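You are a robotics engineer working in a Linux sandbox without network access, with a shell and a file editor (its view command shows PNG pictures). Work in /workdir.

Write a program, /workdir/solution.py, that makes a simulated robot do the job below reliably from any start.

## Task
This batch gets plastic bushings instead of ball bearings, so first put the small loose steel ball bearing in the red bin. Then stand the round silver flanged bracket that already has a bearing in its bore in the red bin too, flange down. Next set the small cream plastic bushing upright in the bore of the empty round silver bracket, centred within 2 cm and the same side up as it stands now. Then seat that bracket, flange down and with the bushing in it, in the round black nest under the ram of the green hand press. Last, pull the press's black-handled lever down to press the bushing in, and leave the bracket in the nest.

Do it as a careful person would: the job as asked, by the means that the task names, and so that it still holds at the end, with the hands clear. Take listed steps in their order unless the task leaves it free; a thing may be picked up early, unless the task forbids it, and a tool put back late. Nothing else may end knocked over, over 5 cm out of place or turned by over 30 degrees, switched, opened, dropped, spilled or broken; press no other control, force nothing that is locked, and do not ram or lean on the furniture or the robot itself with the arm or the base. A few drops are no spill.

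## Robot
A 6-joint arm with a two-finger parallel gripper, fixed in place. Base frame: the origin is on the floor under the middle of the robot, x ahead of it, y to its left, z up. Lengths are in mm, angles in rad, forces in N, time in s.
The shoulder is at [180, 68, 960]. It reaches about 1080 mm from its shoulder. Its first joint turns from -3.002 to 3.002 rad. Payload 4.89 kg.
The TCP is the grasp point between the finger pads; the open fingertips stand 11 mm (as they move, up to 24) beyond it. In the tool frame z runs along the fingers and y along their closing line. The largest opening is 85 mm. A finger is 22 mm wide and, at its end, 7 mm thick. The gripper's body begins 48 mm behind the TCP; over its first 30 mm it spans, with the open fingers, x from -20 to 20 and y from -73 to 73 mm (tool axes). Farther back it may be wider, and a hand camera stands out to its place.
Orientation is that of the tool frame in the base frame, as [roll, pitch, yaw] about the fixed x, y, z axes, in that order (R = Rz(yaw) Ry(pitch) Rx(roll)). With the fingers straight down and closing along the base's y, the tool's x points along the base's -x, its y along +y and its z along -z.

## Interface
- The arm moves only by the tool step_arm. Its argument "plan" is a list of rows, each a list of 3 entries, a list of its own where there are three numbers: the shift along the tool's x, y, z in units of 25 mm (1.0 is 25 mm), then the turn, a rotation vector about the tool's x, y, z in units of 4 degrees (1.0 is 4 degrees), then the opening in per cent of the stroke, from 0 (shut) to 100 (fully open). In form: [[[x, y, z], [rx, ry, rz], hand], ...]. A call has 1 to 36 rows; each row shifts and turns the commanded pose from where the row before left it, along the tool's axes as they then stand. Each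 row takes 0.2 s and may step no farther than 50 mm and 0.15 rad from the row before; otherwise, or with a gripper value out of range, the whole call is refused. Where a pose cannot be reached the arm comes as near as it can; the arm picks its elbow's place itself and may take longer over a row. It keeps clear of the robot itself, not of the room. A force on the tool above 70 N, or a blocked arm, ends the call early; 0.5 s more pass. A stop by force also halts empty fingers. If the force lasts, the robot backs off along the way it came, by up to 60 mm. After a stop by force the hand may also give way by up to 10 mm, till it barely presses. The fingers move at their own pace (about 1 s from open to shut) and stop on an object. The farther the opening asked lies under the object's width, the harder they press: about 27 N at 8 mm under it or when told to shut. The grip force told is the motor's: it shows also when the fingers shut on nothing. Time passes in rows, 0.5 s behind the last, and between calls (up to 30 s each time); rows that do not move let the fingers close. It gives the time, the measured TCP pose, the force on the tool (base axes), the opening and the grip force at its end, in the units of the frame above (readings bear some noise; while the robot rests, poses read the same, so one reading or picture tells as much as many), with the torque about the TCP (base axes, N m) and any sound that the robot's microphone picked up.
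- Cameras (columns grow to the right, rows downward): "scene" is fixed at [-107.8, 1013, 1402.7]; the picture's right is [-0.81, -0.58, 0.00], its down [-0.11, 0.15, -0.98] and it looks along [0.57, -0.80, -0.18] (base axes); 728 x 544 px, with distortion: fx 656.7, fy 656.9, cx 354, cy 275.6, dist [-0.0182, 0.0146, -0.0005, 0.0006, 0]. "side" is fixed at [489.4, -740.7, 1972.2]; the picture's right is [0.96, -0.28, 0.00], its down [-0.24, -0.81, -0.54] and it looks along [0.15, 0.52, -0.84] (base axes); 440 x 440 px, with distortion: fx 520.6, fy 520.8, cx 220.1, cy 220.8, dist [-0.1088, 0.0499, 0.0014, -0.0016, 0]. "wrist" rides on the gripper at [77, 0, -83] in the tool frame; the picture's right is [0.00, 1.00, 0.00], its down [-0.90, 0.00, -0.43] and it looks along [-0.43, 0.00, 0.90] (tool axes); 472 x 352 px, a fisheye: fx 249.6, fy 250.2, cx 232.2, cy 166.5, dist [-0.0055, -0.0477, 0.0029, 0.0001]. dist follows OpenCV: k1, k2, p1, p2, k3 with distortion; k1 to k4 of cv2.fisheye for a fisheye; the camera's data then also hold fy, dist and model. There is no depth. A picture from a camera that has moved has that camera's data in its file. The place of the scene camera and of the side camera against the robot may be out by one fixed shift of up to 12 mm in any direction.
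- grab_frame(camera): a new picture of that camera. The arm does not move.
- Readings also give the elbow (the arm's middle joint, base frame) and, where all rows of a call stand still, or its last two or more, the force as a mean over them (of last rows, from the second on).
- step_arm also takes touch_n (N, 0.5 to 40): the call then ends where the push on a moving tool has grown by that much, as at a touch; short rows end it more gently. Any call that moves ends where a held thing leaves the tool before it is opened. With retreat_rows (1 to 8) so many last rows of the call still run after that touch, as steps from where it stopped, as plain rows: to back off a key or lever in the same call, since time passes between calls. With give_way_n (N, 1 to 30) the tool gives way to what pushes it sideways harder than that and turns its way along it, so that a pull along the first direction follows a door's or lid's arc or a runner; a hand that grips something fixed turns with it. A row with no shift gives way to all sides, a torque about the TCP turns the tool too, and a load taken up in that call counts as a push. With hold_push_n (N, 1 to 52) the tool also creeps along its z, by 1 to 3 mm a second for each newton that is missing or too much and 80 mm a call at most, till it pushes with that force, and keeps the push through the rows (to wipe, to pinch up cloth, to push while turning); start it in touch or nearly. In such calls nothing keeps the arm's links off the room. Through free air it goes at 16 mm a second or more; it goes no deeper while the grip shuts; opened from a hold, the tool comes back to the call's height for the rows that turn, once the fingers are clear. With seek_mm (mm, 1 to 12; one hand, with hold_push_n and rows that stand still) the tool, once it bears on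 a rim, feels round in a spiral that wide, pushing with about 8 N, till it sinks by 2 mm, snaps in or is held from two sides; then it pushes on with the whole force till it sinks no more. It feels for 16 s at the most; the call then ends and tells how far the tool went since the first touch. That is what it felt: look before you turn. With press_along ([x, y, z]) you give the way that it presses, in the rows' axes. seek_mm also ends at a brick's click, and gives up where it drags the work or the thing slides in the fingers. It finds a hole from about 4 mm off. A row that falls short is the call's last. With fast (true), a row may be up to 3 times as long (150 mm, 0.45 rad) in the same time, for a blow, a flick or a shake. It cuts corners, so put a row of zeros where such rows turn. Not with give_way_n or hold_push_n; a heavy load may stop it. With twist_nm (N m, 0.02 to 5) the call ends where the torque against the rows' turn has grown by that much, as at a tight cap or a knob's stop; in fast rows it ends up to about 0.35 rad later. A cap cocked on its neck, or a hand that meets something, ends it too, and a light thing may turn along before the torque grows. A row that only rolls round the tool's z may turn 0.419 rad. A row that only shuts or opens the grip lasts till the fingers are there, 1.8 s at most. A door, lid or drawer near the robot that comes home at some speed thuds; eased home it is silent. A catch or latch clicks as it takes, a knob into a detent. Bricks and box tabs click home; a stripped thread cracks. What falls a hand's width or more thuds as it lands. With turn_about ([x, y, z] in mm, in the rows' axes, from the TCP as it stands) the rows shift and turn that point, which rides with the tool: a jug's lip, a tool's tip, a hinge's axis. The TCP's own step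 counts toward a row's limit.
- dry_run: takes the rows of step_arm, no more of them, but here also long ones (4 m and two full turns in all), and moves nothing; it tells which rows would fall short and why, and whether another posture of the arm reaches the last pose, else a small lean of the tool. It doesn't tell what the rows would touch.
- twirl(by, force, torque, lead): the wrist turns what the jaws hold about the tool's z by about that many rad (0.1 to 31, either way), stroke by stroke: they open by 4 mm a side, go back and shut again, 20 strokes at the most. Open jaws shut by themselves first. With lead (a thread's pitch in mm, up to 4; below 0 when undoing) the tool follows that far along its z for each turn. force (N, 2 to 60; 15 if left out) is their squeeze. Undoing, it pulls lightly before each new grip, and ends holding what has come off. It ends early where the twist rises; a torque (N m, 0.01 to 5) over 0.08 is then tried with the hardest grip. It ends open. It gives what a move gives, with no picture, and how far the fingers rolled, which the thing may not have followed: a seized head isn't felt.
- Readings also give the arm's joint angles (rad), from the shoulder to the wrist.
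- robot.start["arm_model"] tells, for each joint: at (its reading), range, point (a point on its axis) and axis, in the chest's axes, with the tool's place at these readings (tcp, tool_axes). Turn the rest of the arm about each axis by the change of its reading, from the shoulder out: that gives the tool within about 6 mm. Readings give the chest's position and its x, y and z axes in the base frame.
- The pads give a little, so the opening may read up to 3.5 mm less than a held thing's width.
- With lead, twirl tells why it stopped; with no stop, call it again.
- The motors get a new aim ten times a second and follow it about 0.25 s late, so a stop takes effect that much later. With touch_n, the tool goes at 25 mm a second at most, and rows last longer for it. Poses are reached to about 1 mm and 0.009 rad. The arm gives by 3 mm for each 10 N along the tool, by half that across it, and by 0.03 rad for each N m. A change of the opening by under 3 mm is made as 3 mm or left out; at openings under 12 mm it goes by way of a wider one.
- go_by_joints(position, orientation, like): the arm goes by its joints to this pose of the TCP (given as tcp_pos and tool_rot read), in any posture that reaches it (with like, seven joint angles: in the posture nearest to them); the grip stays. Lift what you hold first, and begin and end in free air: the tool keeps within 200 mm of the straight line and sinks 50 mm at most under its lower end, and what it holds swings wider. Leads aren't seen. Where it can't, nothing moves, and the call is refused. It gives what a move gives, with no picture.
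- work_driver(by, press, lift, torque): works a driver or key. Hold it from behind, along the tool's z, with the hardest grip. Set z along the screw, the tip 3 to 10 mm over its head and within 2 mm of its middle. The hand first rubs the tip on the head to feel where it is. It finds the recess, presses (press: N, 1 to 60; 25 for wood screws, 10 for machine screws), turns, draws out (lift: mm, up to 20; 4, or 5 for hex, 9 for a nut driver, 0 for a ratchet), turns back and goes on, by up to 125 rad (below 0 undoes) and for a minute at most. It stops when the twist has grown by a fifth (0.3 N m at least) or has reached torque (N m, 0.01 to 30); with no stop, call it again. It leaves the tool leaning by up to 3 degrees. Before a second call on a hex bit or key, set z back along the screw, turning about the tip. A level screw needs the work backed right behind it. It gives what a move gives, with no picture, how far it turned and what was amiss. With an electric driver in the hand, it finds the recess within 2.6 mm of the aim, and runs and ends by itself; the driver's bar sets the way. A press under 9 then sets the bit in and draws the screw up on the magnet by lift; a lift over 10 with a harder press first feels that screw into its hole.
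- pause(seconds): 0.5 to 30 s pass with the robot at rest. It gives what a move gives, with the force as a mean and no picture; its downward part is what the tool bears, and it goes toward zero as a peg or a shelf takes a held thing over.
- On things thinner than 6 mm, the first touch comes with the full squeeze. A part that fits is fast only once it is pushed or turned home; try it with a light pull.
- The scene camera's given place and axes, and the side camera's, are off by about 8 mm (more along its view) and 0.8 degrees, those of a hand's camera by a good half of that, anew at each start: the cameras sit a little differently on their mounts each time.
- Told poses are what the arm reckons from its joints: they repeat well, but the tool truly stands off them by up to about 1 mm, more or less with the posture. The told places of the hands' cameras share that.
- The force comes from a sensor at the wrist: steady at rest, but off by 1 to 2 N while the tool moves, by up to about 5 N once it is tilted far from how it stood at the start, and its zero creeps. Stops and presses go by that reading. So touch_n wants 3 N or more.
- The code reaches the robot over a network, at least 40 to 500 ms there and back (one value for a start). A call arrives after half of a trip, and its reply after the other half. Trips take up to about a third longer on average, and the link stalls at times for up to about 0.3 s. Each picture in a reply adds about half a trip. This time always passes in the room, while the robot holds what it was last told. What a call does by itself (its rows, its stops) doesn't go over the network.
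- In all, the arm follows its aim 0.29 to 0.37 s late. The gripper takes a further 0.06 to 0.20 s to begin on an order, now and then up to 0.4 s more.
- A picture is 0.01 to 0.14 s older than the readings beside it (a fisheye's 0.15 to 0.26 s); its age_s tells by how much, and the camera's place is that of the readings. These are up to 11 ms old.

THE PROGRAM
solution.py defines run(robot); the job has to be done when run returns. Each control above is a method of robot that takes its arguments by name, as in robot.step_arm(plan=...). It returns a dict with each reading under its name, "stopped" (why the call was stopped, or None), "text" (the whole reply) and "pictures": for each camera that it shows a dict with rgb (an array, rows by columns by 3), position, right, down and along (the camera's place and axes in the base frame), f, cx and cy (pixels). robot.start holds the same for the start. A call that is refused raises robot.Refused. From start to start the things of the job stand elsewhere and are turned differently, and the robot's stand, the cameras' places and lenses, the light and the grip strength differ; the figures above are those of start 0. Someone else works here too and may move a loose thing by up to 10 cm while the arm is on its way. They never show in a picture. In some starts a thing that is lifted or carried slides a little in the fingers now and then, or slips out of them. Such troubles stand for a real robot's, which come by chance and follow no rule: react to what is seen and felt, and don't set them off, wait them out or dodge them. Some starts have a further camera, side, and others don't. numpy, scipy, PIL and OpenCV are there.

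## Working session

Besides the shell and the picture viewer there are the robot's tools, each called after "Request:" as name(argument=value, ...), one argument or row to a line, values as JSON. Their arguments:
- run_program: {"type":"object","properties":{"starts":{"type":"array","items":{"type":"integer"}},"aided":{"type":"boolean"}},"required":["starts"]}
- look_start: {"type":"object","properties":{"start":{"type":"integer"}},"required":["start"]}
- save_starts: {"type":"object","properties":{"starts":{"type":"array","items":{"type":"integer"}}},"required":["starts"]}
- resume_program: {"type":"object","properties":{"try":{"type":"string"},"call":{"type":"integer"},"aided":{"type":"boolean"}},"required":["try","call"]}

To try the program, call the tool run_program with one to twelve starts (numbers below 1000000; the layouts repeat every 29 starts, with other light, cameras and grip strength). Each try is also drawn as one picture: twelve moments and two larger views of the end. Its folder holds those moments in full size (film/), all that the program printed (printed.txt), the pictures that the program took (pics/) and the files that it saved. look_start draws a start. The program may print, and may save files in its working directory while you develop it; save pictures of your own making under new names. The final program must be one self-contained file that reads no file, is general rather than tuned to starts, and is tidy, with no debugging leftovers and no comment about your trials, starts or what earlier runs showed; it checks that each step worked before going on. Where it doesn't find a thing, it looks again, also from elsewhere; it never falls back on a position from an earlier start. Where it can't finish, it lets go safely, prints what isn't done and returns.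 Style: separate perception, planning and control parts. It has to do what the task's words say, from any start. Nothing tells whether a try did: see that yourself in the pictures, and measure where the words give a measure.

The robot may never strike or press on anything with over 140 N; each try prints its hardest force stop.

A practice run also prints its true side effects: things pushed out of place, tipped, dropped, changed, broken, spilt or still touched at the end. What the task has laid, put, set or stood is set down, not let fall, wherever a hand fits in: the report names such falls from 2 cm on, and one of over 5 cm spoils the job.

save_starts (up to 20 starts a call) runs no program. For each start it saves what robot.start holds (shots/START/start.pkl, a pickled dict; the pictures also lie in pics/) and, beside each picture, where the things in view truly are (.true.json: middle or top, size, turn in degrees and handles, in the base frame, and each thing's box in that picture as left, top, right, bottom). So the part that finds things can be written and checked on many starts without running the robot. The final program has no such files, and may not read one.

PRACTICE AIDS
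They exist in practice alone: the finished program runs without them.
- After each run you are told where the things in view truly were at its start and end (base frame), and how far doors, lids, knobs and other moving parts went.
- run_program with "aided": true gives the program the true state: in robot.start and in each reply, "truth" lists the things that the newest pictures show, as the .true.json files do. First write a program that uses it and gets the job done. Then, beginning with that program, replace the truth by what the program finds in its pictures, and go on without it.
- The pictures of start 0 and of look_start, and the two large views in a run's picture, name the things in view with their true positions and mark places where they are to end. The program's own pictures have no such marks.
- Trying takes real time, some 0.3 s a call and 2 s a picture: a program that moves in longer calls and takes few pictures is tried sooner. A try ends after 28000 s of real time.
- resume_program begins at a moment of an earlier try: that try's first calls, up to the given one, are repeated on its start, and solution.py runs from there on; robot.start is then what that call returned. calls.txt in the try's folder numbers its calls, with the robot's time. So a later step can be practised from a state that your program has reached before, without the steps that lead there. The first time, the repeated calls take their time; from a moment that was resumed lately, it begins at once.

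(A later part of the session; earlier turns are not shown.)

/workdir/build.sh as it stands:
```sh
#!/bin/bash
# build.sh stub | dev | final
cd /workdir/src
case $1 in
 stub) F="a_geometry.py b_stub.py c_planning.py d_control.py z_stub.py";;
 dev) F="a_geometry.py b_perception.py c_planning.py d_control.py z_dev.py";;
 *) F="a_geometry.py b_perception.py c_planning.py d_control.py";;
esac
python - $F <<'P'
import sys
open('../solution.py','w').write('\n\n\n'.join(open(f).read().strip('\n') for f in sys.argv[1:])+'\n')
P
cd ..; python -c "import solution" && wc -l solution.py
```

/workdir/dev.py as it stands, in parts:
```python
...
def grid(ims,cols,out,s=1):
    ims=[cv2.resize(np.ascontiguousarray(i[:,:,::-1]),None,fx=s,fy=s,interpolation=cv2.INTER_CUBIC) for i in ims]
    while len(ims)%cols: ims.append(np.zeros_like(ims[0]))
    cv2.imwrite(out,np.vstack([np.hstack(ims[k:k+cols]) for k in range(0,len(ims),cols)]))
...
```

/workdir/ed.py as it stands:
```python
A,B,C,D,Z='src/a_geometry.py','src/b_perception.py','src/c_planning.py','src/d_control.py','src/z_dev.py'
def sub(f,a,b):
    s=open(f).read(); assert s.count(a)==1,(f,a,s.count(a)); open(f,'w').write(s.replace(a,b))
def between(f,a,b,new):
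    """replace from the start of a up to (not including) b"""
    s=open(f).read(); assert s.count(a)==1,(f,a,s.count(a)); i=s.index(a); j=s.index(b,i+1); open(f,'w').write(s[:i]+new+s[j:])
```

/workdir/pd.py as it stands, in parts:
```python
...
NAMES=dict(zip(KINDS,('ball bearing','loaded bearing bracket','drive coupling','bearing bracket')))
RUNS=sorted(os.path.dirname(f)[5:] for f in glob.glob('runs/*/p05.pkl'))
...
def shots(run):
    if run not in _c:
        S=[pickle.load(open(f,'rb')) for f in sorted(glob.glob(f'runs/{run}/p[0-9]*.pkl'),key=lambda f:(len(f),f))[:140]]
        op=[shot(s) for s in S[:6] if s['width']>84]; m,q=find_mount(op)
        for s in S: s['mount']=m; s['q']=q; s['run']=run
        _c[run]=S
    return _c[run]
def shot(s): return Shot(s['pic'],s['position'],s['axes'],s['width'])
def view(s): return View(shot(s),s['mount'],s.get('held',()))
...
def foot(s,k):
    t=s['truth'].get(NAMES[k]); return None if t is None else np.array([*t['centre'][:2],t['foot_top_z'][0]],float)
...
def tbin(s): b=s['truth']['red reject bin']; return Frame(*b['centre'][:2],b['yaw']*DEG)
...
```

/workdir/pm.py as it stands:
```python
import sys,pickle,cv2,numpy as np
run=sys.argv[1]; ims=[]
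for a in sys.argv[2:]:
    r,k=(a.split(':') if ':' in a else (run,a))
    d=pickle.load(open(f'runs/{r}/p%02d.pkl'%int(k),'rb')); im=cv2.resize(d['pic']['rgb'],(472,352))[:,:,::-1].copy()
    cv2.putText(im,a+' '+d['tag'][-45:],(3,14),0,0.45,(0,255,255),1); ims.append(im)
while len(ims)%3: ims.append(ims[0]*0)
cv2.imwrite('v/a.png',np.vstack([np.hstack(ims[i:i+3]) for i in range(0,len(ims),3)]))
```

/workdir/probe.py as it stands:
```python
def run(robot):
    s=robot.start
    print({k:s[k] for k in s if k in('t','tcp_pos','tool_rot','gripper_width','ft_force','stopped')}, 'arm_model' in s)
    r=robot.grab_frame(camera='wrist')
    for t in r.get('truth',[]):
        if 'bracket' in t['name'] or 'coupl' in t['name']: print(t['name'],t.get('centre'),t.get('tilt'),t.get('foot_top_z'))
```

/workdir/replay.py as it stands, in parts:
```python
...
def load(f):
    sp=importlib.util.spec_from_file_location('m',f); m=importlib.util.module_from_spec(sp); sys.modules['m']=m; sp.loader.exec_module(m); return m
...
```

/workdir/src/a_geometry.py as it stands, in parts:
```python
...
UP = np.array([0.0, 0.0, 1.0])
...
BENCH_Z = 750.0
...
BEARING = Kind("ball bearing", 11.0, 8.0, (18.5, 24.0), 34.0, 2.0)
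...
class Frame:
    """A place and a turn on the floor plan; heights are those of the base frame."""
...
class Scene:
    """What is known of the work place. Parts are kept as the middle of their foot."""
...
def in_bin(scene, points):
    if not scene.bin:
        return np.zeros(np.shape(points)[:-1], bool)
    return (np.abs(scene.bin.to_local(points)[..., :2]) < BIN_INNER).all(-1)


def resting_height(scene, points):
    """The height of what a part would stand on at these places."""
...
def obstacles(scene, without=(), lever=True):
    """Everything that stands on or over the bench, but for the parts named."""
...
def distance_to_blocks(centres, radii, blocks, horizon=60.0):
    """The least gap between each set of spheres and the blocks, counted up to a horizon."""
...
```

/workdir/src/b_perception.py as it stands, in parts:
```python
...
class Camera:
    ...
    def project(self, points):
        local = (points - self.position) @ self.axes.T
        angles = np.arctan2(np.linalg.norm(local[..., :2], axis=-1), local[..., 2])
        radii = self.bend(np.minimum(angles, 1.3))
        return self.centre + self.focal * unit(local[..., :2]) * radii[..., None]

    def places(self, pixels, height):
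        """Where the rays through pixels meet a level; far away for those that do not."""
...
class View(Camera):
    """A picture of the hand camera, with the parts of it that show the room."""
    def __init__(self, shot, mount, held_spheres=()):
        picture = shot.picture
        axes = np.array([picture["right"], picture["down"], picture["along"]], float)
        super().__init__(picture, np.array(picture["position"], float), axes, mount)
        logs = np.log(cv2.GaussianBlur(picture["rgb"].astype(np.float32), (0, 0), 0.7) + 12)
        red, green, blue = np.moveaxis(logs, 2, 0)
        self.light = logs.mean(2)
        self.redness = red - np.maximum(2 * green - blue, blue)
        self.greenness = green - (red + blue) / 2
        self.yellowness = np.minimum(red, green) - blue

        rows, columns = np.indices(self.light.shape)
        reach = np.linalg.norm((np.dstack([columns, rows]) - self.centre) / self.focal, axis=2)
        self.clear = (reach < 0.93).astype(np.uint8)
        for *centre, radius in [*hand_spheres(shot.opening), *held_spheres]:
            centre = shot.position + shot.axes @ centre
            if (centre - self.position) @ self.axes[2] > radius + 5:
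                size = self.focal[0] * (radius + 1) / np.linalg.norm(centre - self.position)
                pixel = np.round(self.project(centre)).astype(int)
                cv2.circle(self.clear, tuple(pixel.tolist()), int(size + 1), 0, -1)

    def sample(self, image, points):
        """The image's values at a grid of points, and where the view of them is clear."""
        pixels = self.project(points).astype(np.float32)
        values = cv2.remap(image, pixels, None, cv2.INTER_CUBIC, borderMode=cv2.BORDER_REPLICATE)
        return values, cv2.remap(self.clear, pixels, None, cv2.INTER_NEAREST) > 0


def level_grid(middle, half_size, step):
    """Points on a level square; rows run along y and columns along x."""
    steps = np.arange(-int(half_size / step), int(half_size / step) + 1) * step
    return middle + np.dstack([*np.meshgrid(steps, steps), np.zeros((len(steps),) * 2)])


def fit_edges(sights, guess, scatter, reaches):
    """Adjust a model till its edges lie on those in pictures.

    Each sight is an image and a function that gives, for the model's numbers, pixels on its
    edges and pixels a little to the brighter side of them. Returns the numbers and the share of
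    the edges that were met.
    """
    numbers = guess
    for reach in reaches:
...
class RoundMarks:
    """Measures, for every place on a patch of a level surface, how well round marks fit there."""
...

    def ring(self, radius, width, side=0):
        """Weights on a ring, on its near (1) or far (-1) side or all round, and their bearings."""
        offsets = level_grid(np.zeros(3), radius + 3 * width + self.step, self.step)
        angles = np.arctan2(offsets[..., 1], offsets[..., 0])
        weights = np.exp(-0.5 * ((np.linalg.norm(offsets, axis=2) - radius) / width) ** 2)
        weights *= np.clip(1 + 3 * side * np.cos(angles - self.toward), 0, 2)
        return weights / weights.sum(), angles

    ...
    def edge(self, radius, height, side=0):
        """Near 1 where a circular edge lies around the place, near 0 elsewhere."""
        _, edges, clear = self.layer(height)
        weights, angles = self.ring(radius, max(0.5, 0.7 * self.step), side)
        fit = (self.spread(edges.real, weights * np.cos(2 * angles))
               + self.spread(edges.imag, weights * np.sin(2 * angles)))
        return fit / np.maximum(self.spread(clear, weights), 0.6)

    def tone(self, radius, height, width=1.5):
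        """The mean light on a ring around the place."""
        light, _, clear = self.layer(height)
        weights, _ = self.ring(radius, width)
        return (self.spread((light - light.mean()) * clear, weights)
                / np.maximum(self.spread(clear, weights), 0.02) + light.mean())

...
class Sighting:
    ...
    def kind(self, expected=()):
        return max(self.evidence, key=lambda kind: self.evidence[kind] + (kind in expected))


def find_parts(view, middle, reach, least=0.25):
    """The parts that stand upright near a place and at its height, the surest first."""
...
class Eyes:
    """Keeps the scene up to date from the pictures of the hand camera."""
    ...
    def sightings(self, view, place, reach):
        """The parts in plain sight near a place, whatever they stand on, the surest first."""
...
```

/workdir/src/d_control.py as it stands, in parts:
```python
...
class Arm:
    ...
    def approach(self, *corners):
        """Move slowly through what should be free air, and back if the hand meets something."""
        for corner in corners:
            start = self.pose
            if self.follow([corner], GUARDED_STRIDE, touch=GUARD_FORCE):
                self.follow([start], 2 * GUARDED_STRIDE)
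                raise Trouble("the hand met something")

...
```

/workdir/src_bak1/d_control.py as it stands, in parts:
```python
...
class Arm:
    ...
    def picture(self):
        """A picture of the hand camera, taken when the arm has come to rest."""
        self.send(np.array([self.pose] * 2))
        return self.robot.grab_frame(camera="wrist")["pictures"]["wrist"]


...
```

```bash
cd /workdir && ./build.sh dev
cat > t_tmp.py <<'E'
from pd import *
rows=[]
for run,k in (('015_start113',15),('015_start113',17),('015_start113',18)):
    s=shots(run)[k]; v=view(s); P=foot(s,BEARING)
    g=level_grid(P+8*UP,25,0.3); row=[]
    rgb=cv2.GaussianBlur(s['pic']['rgb'].astype(np.float32),(0,0),0.7)
    for im in (v.light,v.greenness,np.log(rgb[...,0]+12),np.log(rgb.mean(2)+12),rgb[...,1],rgb[...,2]):
        a=v.sample(im,g)[0]; print(a.min().round(2),a.max().round(2),end=' | '); row.append(((a-a.min())/np.ptp(a)*255).astype(np.uint8))
    print(); rows.append(np.hstack(row))
cv2.imwrite('v/a.png',np.vstack(rows))
E
python t_tmp.py; cat t_near.py | head -50
```

```text
1786 solution.py
2.54 3.49 | -1.16 0.01 | 2.6 4.61 | 2.54 3.83 | -0.12 13.47 | -0.09 13.28 | 
2.57 3.91 | -1.21 -0.09 | 2.72 4.82 | 2.57 3.96 | -0.15 29.15 | -0.1 29.53 | 
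3.25 4.91 | -0.82 0.12 | 4.0 5.56 | 3.43 5.02 | 4.35 84.01 | 1.44 89.18 | 
from t_plan import *
import glob
best={}
for f in sorted(glob.glob('runs/*/log.pkl')):
    i=int(f.split('start')[1].split('/')[0]); s=scene_of(i%29); K=Kinematics(dev.load(i%29)); B=obstacles(s)[:19]
    for n,(r,_,_) in enumerate(pickle.load(open(f,'rb'))):
        R=Rotation.from_euler('xyz',r['tool_rot']).as_matrix()
        import warnings; warnings.simplefilter('ignore')
        pose=poses_from_axes(np.array([r['tcp_pos']]),R[None]); j,ok,c,rad=K.solve(pose)
        for b in range(len(B)):
            g=distance_to_blocks(c[0][:,None],np.zeros(1),B[b:b+1],300.); k=g.argmin()
            if g[k]<90: best.setdefault((b,k),[]).append((round(g[k]),f[5:-8],n,s.press.to_local(c[0,k]).round().tolist(),'BLOCK' if 'block' in (r['stopped'] or '') else ''))
for k in sorted(best): print(k,sorted(best[k])[:1],[x for x in sorted(best[k]) if x[-1]][:1])
```

View /workdir/v/a.png

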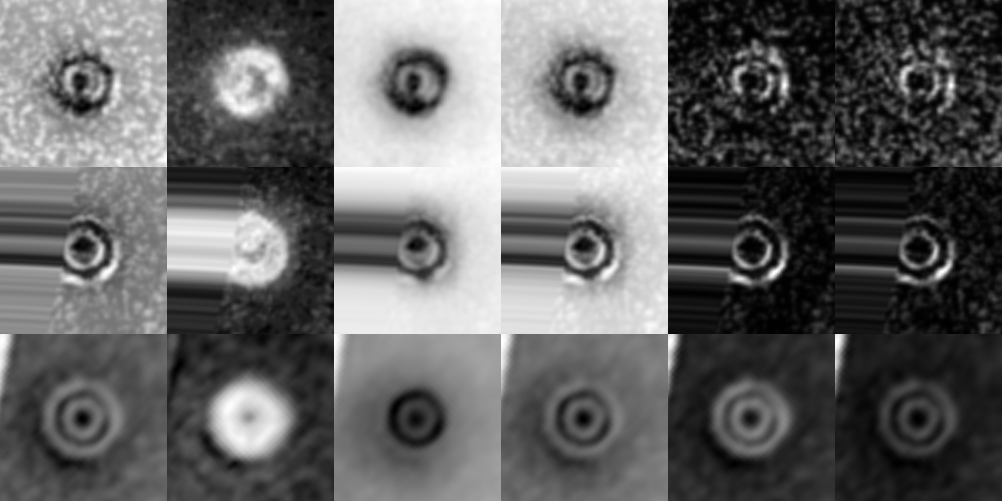

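```bash
cd /workdir && cat > t_set.py <<'E'
"""Cache of close looks with truth (runs with dev logs)."""
from pd import *
def cases(pattern=('012','013','015')):
    out=[]
    for run in RUNS:
        if not run.startswith(pattern): continue
        fs=sorted(glob.glob(f'runs/{run}/p[0-9]*.pkl'),key=lambda f:(len(f),f))[:60]
        S=[pickle.load(open(f,'rb')) for f in fs]
        for i,s in enumerate(S):
            if i<4 or 'line press nest_top' not in s['truth']: continue
            s['mount']=s['used']; s['run']=run; s['i']=i; out.append(s)
    return out
def tscene(s):
    sc=Scene(); n=s['truth']['line press nest_top']; sc.press=Frame(*n['top'][:2],(n['yaw']+90)*DEG); sc.bin=tbin(s); return sc
def truths(s):
    T={}
    for k in KINDS:
        t=s['truth'].get(NAMES[k])
        if t is not None and t['tilt']<4 and NAMES[k] in s['now']: T[k]=foot(s,k)
    if BUSHING in T and EMPTY in T and np.linalg.norm((T[BUSHING]-T[EMPTY])[:2])<4 and T[BUSHING][2]-T[EMPTY][2]<8: T[FITTED]=T.pop(EMPTY); del T[BUSHING]
    return T
E
cat > t_eval.py <<'E'
from t_set import *
import pd, collections
from multiprocessing import Pool
cv2.setNumThreads(1)
if len(sys.argv)>2: exec(open(sys.argv[2]).read(),pd.__dict__)
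def one(s):
    sc=tscene(s); v=pd.View(shot(s),s['mount'],s['held']); T=truths(s); res=[]; e=pd.Eyes(sc); e.LEAD_SCORE=0.18
    aim=v.places(v.centre[None]+[0,-40],BENCH_Z+10)[0]
    wide='scan' in s['tag']
    if not wide:
        for k,P in T.items():
            if abs(resting_height(sc,P)-P[2])>2: continue
            px=v.project(P)
            if abs(px[0]-v.centre[0])>60 or not 20<px[1]<200 or np.linalg.norm(P-v.position)>300: continue
            if distance_to_blocks(np.linspace(P+5*UP,v.position,40)[None],np.zeros(1),obstacles(sc))[0]<4: continue
            if not v.clear[int(px[1]),int(px[0])]: continue
            f=e.sightings(v,P,12)
            where='bin' if in_bin(sc,P) else 'nest' if P[2]>790 else 'bench'
            res.append(('close',k.label,where,f[0].score if f else 0,np.linalg.norm(f[0].foot[:2]-P[:2]) if f else 0,bool(f) and f[0].kind() ==k,s['run'],s['i']))
    if wide or s['i']%3==0:
        reach=230 if wide else 115
        f=e.sightings(v,aim*[1,1,0]+BENCH_Z*UP,reach)
        allP=[np.array(t['centre'][:2]) for n,t in s['truth'].items() if n in NAMES.values()]
        for x in f:
            if min(np.linalg.norm(x.foot[:2]-p) for p in allP)>14: res.append(('false','wide' if wide else 'close','',x.score,0,x.kind().label,s['run'],s['i']))
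        if wide:
            for k,P in T.items():
                px=v.project(P)
                if np.linalg.norm((P-aim)[:2])<200 and abs(resting_height(sc,P)-P[2])<2 and 20<px[1]<330 and 20<px[0]<450 and v.clear[int(px[1])-8:int(px[1])+8,int(px[0])-8:int(px[0])+8].all() and distance_to_blocks(np.linspace(P+5*UP,v.position,40)[None],np.zeros(1),obstacles(sc))[0]>4:
                    g=[x for x in f if np.linalg.norm(x.foot[:2]-P[:2])<8]
                    res.append(('wide',k.label,'bin' if in_bin(sc,P) else 'bench',g[0].score if g else 0,np.linalg.norm(g[0].foot[:2]-P[:2]) if g else 0,bool(g) and g[0].kind()==k,s['run'],s['i']))
    return res
if __name__=='__main__':
    C=cases(tuple(sys.argv[1].split(','))); t=time.time()
    with Pool(2) as p: R=sum(p.map(one,C,8),[])
    print(len(C),'pics',time.time()-t); pickle.dump(R,open('v/eval.pkl','wb'))
    G=collections.defaultdict(list)
    for r in R: G[r[:3]].append(r)
    for k in sorted(G):
        a=np.array([r[3:5] for r in G[k]])
        if k[0]=='false': print(k,[int((a[:,0]>t).sum()) for t in (.27,.33,.4)],[(round(r[3],2),r[5][:3],r[6][:3]+r[6][9:],r[7]) for r in sorted(G[k],key=lambda r:-r[3])[:4]])
        else: print(k,len(a),'score',np.percentile(a[:,0],[0,5,20,50]),'err',np.percentile(a[:,1],[50,90,100]),'wrong',sum(not r[5] for r in G[k]),[(r[6][:3]+r[6][9:],r[7]) for r in sorted(G[k],key=lambda r:r[3])[:2]])
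E
time python t_eval.py 012,013,015
```

```text
1060 pics 455.0467050075531
('close', 'ball bearing', 'bench') 136 score [0.4  0.5  0.59 0.64] err [0.97 1.59 2.64] wrong 0 [('0136', 12), ('0131', 13)]
('close', 'ball bearing', 'bin') 86 score [0.25 0.37 0.47 0.6 ] err [ 1.05  2.26 11.13] wrong 1 [('015113', 15), ('015113', 16)]
('close', 'bracket with the bushing', 'bench') 101 score [0.41 0.47 0.51 0.57] err [0.88 1.53 2.23] wrong 0 [('015122', 25), ('015118', 25)]
('close', 'bushing', 'bench') 113 score [0.43 0.5  0.55 0.63] err [0.84 1.64 2.35] wrong 0 [('01210', 24), ('015118', 19)]
('close', 'empty bracket', 'bench') 130 score [0.49 0.53 0.57 0.63] err [0.95 1.67 2.06] wrong 0 [('01212', 29), ('01212', 28)]
('close', 'loaded bracket', 'bench') 125 score [0.38 0.41 0.53 0.63] err [1.07 1.72 2.67] wrong 0 [('01325', 18), ('0133', 7)]
('close', 'loaded bracket', 'bin') 32 score [0.38 0.42 0.49 0.55] err [1.19 2.06 2.21] wrong 1 [('01315', 27), ('015121', 18)]
('false', 'close', '') [31, 16, 5] [(0.43, 'bus', '01221', 18), (0.43, 'bus', '01220', 24), (0.43, 'bus', '015119', 15), (0.42, 'bus', '01221', 18)]
('false', 'wide', '') [64, 10, 1] [(0.47, 'bal', '015113', 50), (0.37, 'bus', '0123', 42), (0.36, 'bus', '01212', 52), (0.35, 'emp', '015112', 15)]
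('wide', 'ball bearing', 'bench') 61 score [0.   0.21 0.31 0.43] err [1.1  1.98 6.76] wrong 6 [('01220', 5), ('015112', 14)]
('wide', 'ball bearing', 'bin') 23 score [0.   0.36 0.39 0.52] err [1.58 7.09 7.98] wrong 7 [('01212', 58), ('015113', 19)]
('wide', 'bushing', 'bench') 77 score [0.   0.27 0.53 0.62] err [1.32 2.65 4.3 ] wrong 3 [('01222', 4), ('0129', 4)]
('wide', 'empty bracket', 'bench') 88 score [0.   0.46 0.52 0.57] err [1.25 2.47 3.89] wrong 3 [('0131', 5), ('01212', 59)]
('wide', 'loaded bracket', 'bench') 60 score [0.   0.43 0.48 0.54] err [1.07 2.23 2.84] wrong 1 [('015113', 50), ('015118', 6)]
('wide', 'loaded bracket', 'bin') 7 score [0.39 0.41 0.47 0.51] err [2.55 5.45 6.86] wrong 1 [('01212', 37), ('01212', 38)]
real	7m36.957s
user	14m16.100s
sys	0m43.720s
```

```bash
cd /workdir && cp v/eval.pkl v/eval0.pkl && cat > t_bins.py <<'E'
from t_eval import *
R0=pickle.load(open('v/eval0.pkl','rb'))
want={(r[6],r[7]) for r in R0 if r[2]=='bin' or (r[0]=='false' and r[3]>0.33) or (r[0]=='close' and r[3]<0.47) or (r[0]=='wide' and r[3]<0.3)}
def summary(R):
    G=collections.defaultdict(list)
    for r in R: G[r[:3]].append(r)
    for k in sorted(G):
        a=np.array([r[3:5] for r in G[k]])
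        if k[0]=='false': print(k,[int((a[:,0]>t).sum()) for t in (.27,.33,.4)],[(round(r[3],2),r[5][:3],r[6][:3]+r[6][9:],r[7]) for r in sorted(G[k],key=lambda r:-r[3])[:4]])
        else: print(k,len(a),'score',np.percentile(a[:,0],[0,5,20,50]),'err',np.percentile(a[:,1],[50,90,100]),'wrong',[(r[6][:3]+r[6][9:],r[7]) for r in G[k] if not r[5]][:4],[(r[6][:3]+r[6][9:],r[7]) for r in sorted(G[k],key=lambda r:r[3])[:2]])
if __name__=='__main__':
    if sys.argv[1]=='base': summary([r for r in R0 if (r[6],r[7]) in want]); sys.exit()
    C=[s for s in cases() if (s['run'],s['i']) in want]; t=time.time()
    with Pool(2) as p: R=sum(p.map(one,C,4),[])
    print(len(C),time.time()-t); summary(R)
E
python t_bins.py base
cat > v1.py <<'E'
_V=View.__init__
def _init(self,shot,mount,held=()):
    _V(self,shot,mount,held)
    self.red=np.log(cv2.GaussianBlur(shot.picture["rgb"][...,0].astype(np.float32), (0, 0), 0.7) + 12)
View.__init__=_init
def layer(self, height):
    if height not in self.layers:
        view, edges, power = self.view, 0.0, 0.0
        for image in (view.red, 1.5 * view.greenness, view.light):
            values, clear = view.sample(image, self.grid + height * UP)
            slope_y, slope_x = np.gradient(values, self.step)
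            slope = slope_x + 1j * slope_y
            slope /= 2.5 * np.median(np.abs(slope[clear])) + 0.003 if clear.any() else 1.0
            edges, power = edges + slope ** 2, power + np.abs(slope) ** 2
        size = np.sqrt(power) + 1e-6
        self.layers[height] = values, clear * edges / (size * (size + 1.7)), clear
    return self.layers[height]
RoundMarks.layer=layer
E
python t_bins.py x v1.py
```

```text
('close', 'ball bearing', 'bench') 8 score [0.4  0.41 0.44 0.45] err [1.15 2.03 2.64] wrong [] [('0136', 12), ('0131', 13)]
('close', 'ball bearing', 'bin') 86 score [0.25 0.37 0.47 0.6 ] err [ 1.05  2.26 11.13] wrong [('01221', 18)] [('015113', 15), ('015113', 16)]
('close', 'bracket with the bushing', 'bench') 6 score [0.41 0.41 0.42 0.44] err [0.49 0.86 1.06] wrong [] [('015122', 25), ('015118', 25)]
('close', 'bushing', 'bench') 4 score [0.43 0.43 0.44 0.45] err [0.98 1.27 1.39] wrong [] [('01210', 24), ('015118', 19)]
('close', 'empty bracket', 'bench') 1 score [0.62 0.62 0.62 0.62] err [0.7 0.7 0.7] wrong [] [('015118', 19)]
('close', 'loaded bracket', 'bench') 20 score [0.38 0.39 0.41 0.43] err [0.86 1.09 1.46] wrong [] [('01325', 18), ('0133', 7)]
('close', 'loaded bracket', 'bin') 32 score [0.38 0.42 0.49 0.55] err [1.19 2.06 2.21] wrong [('015121', 18)] [('01315', 27), ('015121', 18)]
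('false', 'close', '') [24, 16, 5] [(0.43, 'bus', '01221', 18), (0.43, 'bus', '01220', 24), (0.43, 'bus', '015119', 15), (0.42, 'bus', '01221', 18)]
('false', 'wide', '') [24, 10, 1] [(0.47, 'bal', '015113', 50), (0.37, 'bus', '0123', 42), (0.36, 'bus', '01212', 52), (0.35, 'emp', '015112', 15)]
('wide', 'ball bearing', 'bench') 14 score [0.   0.   0.21 0.25] err [0.82 1.94 6.76] wrong [('01220', 5), ('015112', 14)] [('01220', 5), ('015112', 14)]
('wide', 'ball bearing', 'bin') 23 score [0.   0.36 0.39 0.52] err [1.58 7.09 7.98] wrong [('01212', 33), ('01212', 48), ('01212', 58), ('0123', 28)] [('01212', 58), ('015113', 19)]
('wide', 'bushing', 'bench') 23 score [0.   0.   0.31 0.56] err [0.99 3.11 3.89] wrong [('01222', 4), ('0129', 4), ('015121', 5)] [('01222', 4), ('0129', 4)]
('wide', 'empty bracket', 'bench') 14 score [0.   0.34 0.56 0.57] err [1.23 2.31 2.5 ] wrong [('0131', 5)] [('0131', 5), ('01218', 5)]
('wide', 'loaded bracket', 'bench') 10 score [0.   0.2  0.46 0.55] err [1.23 1.77 2.  ] wrong [('015113', 50)] [('015113', 50), ('015112', 25)]
('wide', 'loaded bracket', 'bin') 7 score [0.39 0.41 0.47 0.51] err [2.55 5.45 6.86] wrong [('01212', 37)] [('01212', 37), ('01212', 38)]
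185 117.54069352149963
('close', 'ball bearing', 'bench') 8 score [0.42 0.42 0.44 0.47] err [1.03 1.59 1.77] wrong [] [('0136', 12), ('0131', 13)]
('close', 'ball bearing', 'bin') 86 score [0.35 0.49 0.58 0.66] err [ 0.99  2.21 10.8 ] wrong [('01221', 18)] [('01221', 18), ('01327', 18)]
('close', 'bracket with the bushing', 'bench') 6 score [0.42 0.43 0.44 0.46] err [0.5  0.85 1.04] wrong [] [('015122', 25), ('015118', 25)]
('close', 'bushing', 'bench') 4 score [0.47 0.47 0.48 0.5 ] err [0.97 1.27 1.4 ] wrong [] [('015118', 19), ('01312', 22)]
('close', 'empty bracket', 'bench') 1 score [0.64 0.64 0.64 0.64] err [0.7 0.7 0.7] wrong [] [('015118', 19)]
('close', 'loaded bracket', 'bench') 20 score [0.39 0.4  0.42 0.44] err [0.88 1.46 1.53] wrong [] [('01325', 18), ('015112', 29)]
('close', 'loaded bracket', 'bin') 32 score [0.4  0.49 0.56 0.61] err [1.17 2.02 2.2 ] wrong [('015121', 18)] [('01315', 27), ('015121', 18)]
('false', 'close', '') [24, 16, 6] [(0.44, 'bus', '015119', 15), (0.44, 'bus', '01221', 18), (0.43, 'bus', '01221', 18), (0.43, 'bus', '01220', 24)]
('false', 'wide', '') [26, 11, 0] [(0.37, 'bra', '015112', 25), (0.36, 'bus', '01212', 52), (0.35, 'bus', '0123', 42), (0.34, 'bus', '0135', 5)]
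('wide', 'ball bearing', 'bench') 14 score [0.   0.   0.22 0.26] err [0.74 1.78 6.7 ] wrong [('01220', 5), ('015112', 14)] [('01220', 5), ('015112', 14)]
('wide', 'ball bearing', 'bin') 23 score [0.   0.39 0.41 0.51] err [1.67 7.2  7.99] wrong [('01212', 33), ('01212', 42), ('01212', 48), ('01212', 58)] [('01212', 58), ('01212', 42)]
('wide', 'bushing', 'bench') 23 score [0.   0.02 0.34 0.57] err [0.98 3.16 3.89] wrong [('01222', 4), ('015121', 5)] [('01222', 4), ('015121', 5)]
('wide', 'empty bracket', 'bench') 14 score [0.   0.36 0.57 0.6 ] err [1.21 2.35 2.51] wrong [('0131', 5)] [('0131', 5), ('01218', 5)]
('wide', 'loaded bracket', 'bench') 10 score [0.39 0.42 0.48 0.57] err [1.23 1.82 1.95] wrong [] [('015113', 50), ('015112', 25)]
('wide', 'loaded bracket', 'bin') 7 score [0.4  0.43 0.48 0.52] err [2.43 5.4  7.05] wrong [('01212', 37)] [('01212', 37), ('01212', 38)]
```

```bash
cd /workdir && python - <<'E'
from ed import *
between(B,"    def layer(self, height):","    def ring(self",'''    def layer(self, height):
        """The picture laid on a level: its light, its edges by direction, and where it is clear."""
        if height not in self.layers:
            self.layers[height] = self.view.edges(self.grid + height * UP, self.step)
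        return self.layers[height]

''')
sub(B,'''        self.light = logs.mean(2)
''','''        self.light, self.red = logs.mean(2), np.ascontiguousarray(red)
''')
sub(B,'''        return values, cv2.remap(self.clear, pixels, None, cv2.INTER_NEAREST) > 0
''','''        return values, cv2.remap(self.clear, pixels, None, cv2.INTER_NEAREST) > 0

    def edges(self, grid, step):
        """The light on a grid of points, its edges, and where the view of it is clear.

        An edge is a complex number of twice its bearing, near 1 in size if it is over the grain.
        """
        edges, power = 0.0, 0.0
        for image in (self.red, 1.5 * self.greenness, self.light):
            values, clear = self.sample(image, grid)
            slope_y, slope_x = np.gradient(values, step)
            slopes = slope_x + 1j * slope_y
            slopes /= 2.5 * np.median(np.abs(slopes[clear])) + 0.003 if clear.any() else 1.0
            edges, power = edges + slopes ** 2, power + np.abs(slopes) ** 2
        size = np.sqrt(power) + 1e-6
        return values, clear * edges / (size * (size + 1.7)), clear
''')
E
cat > t_show.py <<'E'
from t_set import *
ims=[]
for a in sys.argv[1:]:
    r,k=a.split(':'); run=r[:3]+'_start'+r[3:]; s=pickle.load(open(f'runs/{run}/p%02d.pkl'%int(k),'rb')); s['mount']=s['used']
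    sc=tscene(s); v=view(s); e=Eyes(sc); aim=v.places(v.centre[None]+[0,-40],BENCH_Z+10)[0]
    im=np.ascontiguousarray(dev.gam(s['pic']['rgb'],.8)[:,:,::-1])
    for x in e.sightings(v,aim*[1,1,0]+BENCH_Z*UP,230 if 'scan' in s['tag'] else 115):
        p=tuple(v.project(x.foot).astype(int).tolist()); cv2.drawMarker(im,p,(0,255,255),0,6); cv2.putText(im,x.kind().label[:3]+' %.2f'%x.score,(p[0]+14,p[1]),0,.4,(0,255,255))
        print(a,x.kind().label,round(x.score,2),{k.label[:5]:round(float(q),1) for k,q in x.evidence.items()})
    im=cv2.resize(im,(472,352)); cv2.putText(im,a,(3,14),0,.45,(0,255,255)); ims.append(im)
while len(ims)%3: ims.append(ims[0]*0)
cv2.imwrite('v/a.png',np.vstack([np.hstack(ims[i:i+3]) for i in range(0,len(ims),3)]))
E
python t_show.py 01221:18 015121:18 015119:15 01220:24 015112:25 01212:33 0131:5 01220:5 01222:4
```

```text
01221:18 bushing 0.44 {'ball ': 0.2, 'bushi': 1.7}
01221:18 bushing 0.43 {'ball ': 0.4, 'bushi': 1.7}
01221:18 bushing 0.4 {'ball ': 0.3, 'bushi': 1.6}
01221:18 bushing 0.38 {'ball ': 0.2, 'bushi': 1.5}
015121:18 ball bearing 0.63 {'ball ': 2.5, 'bushi': 0.0}
015121:18 empty bracket 0.54 {'empty': 0.0, 'loade': -0.6, 'brack': -0.3}
015119:15 bushing 0.44 {'ball ': 0.4, 'bushi': 1.7}
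015119:15 bushing 0.3 {'ball ': 0.2, 'bushi': 1.2}
01220:24 ball bearing 0.64 {'ball ': 2.6, 'bushi': 0.0}
01220:24 bushing 0.43 {'ball ': 0.0, 'bushi': 1.7}
01220:24 bushing 0.42 {'ball ': 0.0, 'bushi': 1.7}
01220:24 bushing 0.39 {'ball ': 0.4, 'bushi': 1.6}
01220:24 bushing 0.34 {'ball ': 0.0, 'bushi': 1.4}
015112:25 bushing 0.68 {'ball ': 0.4, 'bushi': 2.7}
015112:25 empty bracket 0.53 {'empty': 0.0, 'loade': -1.8, 'brack': -1.2}
015112:25 loaded bracket 0.46 {'empty': 0.0, 'loade': 0.8, 'brack': -3.6}
015112:25 bracket with the bushing 0.37 {'empty': 0.0, 'loade': -1.6, 'brack': 0.3}
015112:25 empty bracket 0.27 {'empty': 0.0, 'loade': -0.9, 'brack': -0.9}
01212:33 loaded bracket 0.51 {'empty': 0.0, 'loade': 0.6, 'brack': -3.0}
01212:33 empty bracket 0.4 {'empty': 0.0, 'loade': -2.8, 'brack': -0.8}
0131:5 loaded bracket 0.58 {'empty': 0.0, 'loade': 0.8, 'brack': -3.9}
0131:5 ball bearing 0.42 {'ball ': 1.7, 'bushi': 0.0}
0131:5 ball bearing 0.36 {'ball ': 1.5, 'bushi': 0.0}
01220:5 loaded bracket 0.72 {'empty': 0.0, 'loade': 1.0, 'brack': -4.2}
01220:5 empty bracket 0.7 {'empty': 0.0, 'loade': -2.0, 'brack': -1.4}
01220:5 bushing 0.6 {'ball ': 0.8, 'bushi': 2.4}
01220:5 ball bearing 0.3 {'ball ': 1.2, 'bushi': 0.0}
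01222:4 empty bracket 0.61 {'empty': 0.0, 'loade': -2.2, 'brack': -1.6}
01222:4 loaded bracket 0.49 {'empty': 0.0, 'loade': 0.9, 'brack': -4.1}
01222:4 ball bearing 0.4 {'ball ': 1.6, 'bushi': 0.0}
```

View /workdir/v/a.png

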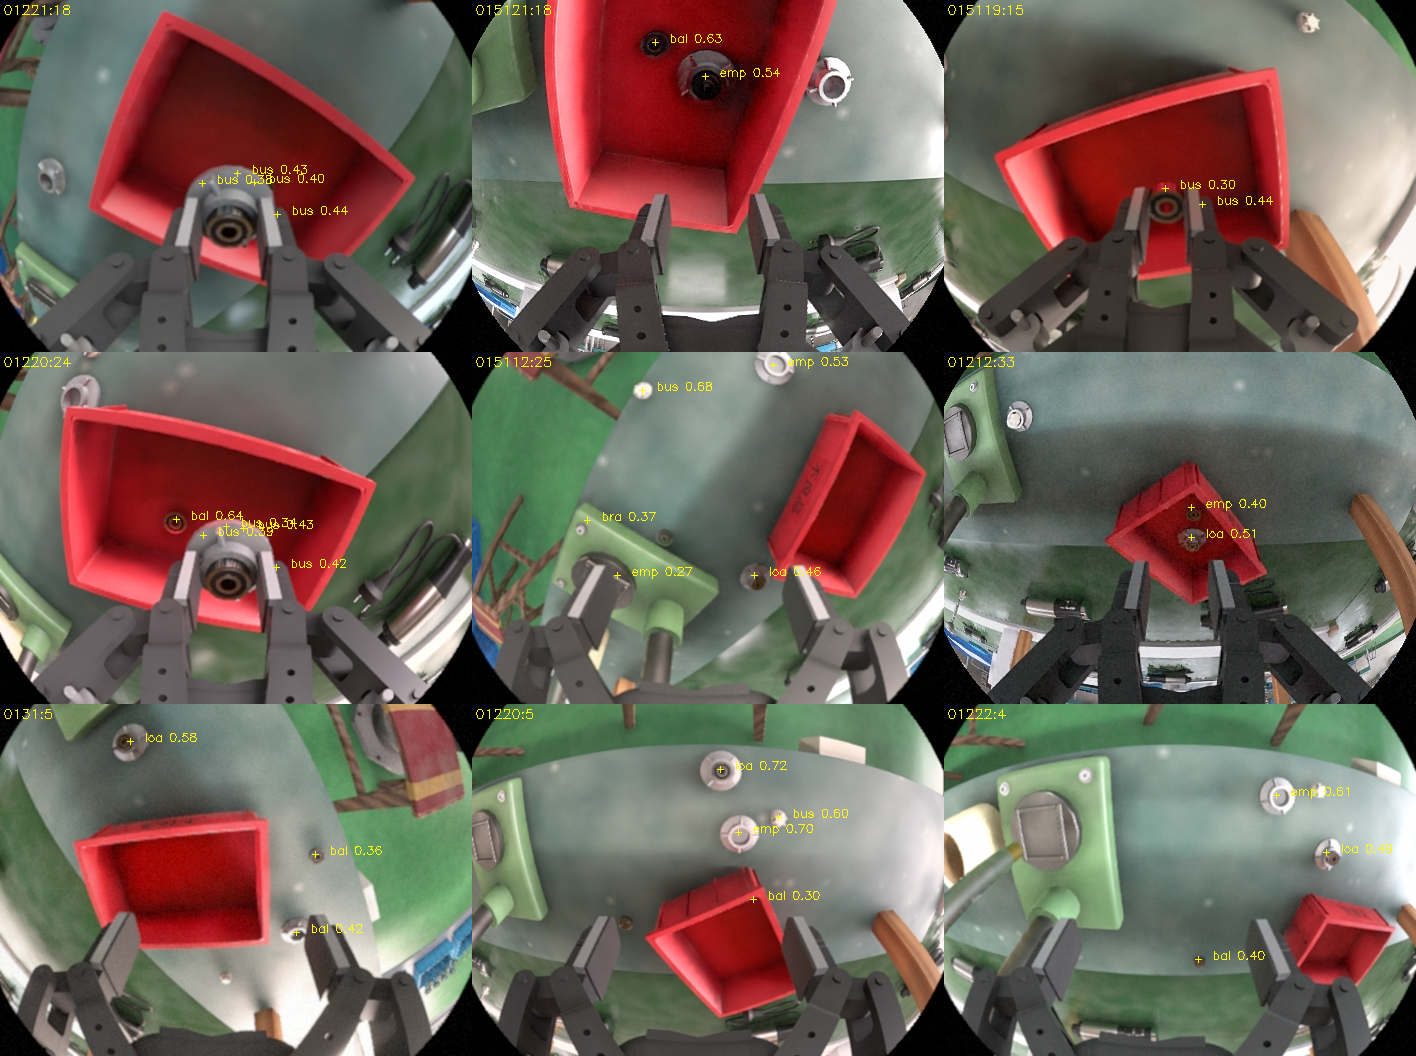

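```bash
cd /workdir && cat > t_cls.py <<'E'
from t_set import *
from multiprocessing import Pool
import collections
cv2.setNumThreads(1)
def one(s):
    if 'scan' in s['tag']: return []
    sc=tscene(s); v=view(s); res=[]
    for k,P in truths(s).items():
        if k.radius<20 or abs(resting_height(sc,P)-P[2])>2: continue
        px=v.project(P)
        if abs(px[0]-v.centre[0])>90 or not 20<px[1]<200 or np.linalg.norm(P-v.position)>300: continue
        if distance_to_blocks(np.linspace(P+5*UP,v.position,40)[None],np.zeros(1),obstacles(sc))[0]<4 or not v.clear[int(px[1]),int(px[0])]: continue
        f=find_parts(v,P,12,0.2)
        if not f or EMPTY not in f[0].evidence: res.append((k.label,None,s['run'],s['i'])); continue
        m=RoundMarks(v,f[0].foot,2); at=tuple(np.array(m.grid.shape[:2])//2); H=LOADED.height
        F=dict(flange=m.tone(19,4),core=m.tone(0,H,1.2),r48=m.tone(4.8,H,.6),r74=m.tone(7.4,H,.6),r97=m.tone(9.7,H,.6),e11=m.edge(11,16),e14=m.edge(14.3,16),e36=m.edge(3.6,H),e62=m.edge(6.2,H),e86=m.edge(8.6,H),e107=m.edge(10.7,H,-1),e107n=m.edge(10.7,H,1),e11f=m.edge(11,16,-1),e11n=m.edge(11,16,1))
        res.append((k.label,{**{a:float(b[at]) for a,b in F.items()},'L':float(f[0].evidence[LOADED]),'F':float(f[0].evidence[FITTED]),'score':f[0].score},s['run'],s['i'],'bin' if in_bin(sc,P) else 'nest' if P[2]>790 else 'bench',s['tag'].split('/')[-4]))
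    return res
if __name__=='__main__':
    C=cases(tuple(sys.argv[1].split(',')))
    with Pool(2) as p: R=sum(p.map(one,C,8),[])
    pickle.dump(R,open('v/cls.pkl','wb')); print([r for r in R if r[1] is None])
    G=collections.defaultdict(list)
    for r in R:
        if r[1]: G[r[0],r[4],r[5]=='inspect'].append(r[1])
    for k in sorted(G): print(k,len(G[k]),*[(n,np.percentile([d[n] for d in G[k]],[0,5,50,95,100])) for n in ('L','F')])
E
time python t_cls.py 012,013,015
```

```text
[]
('bracket with the bushing', 'bench', False) 34 ('L', array([-2.9 , -2.86, -2.5 , -2.12, -1.95])) ('F', array([0.35, 0.81, 1.6 , 2.38, 2.52]))
('bracket with the bushing', 'bench', True) 67 ('L', array([-3.08, -3.05, -2.82, -2.4 , -1.84])) ('F', array([0.85, 1.59, 2.34, 2.89, 3.07]))
('empty bracket', 'bench', False) 37 ('L', array([-2.28, -2.02, -1.18, -0.43, -0.16])) ('F', array([-3.14, -2.81, -1.38, -0.34, -0.08]))
('empty bracket', 'bench', True) 112 ('L', array([-2.22, -2.09, -1.45, -1.03, -0.81])) ('F', array([-3.07, -2.7 , -1.46, -0.59, -0.38]))
('loaded bracket', 'bench', False) 38 ('L', array([1.06, 1.6 , 2.4 , 2.82, 3.16])) ('F', array([-9.75, -9.58, -7.06, -5.46, -3.67]))
('loaded bracket', 'bench', True) 98 ('L', array([0.24, 0.72, 1.76, 2.7 , 3.02])) ('F', array([-7.34, -6.84, -5.29, -2.96, -2.34]))
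('loaded bracket', 'bin', True) 33 ('L', array([-0.44,  0.75,  1.7 ,  2.84,  3.26])) ('F', array([-6.64, -6.22, -3.56, -2.32,  0.3 ]))
real	1m39.585s
user	3m10.290s
sys	0m5.126s
```

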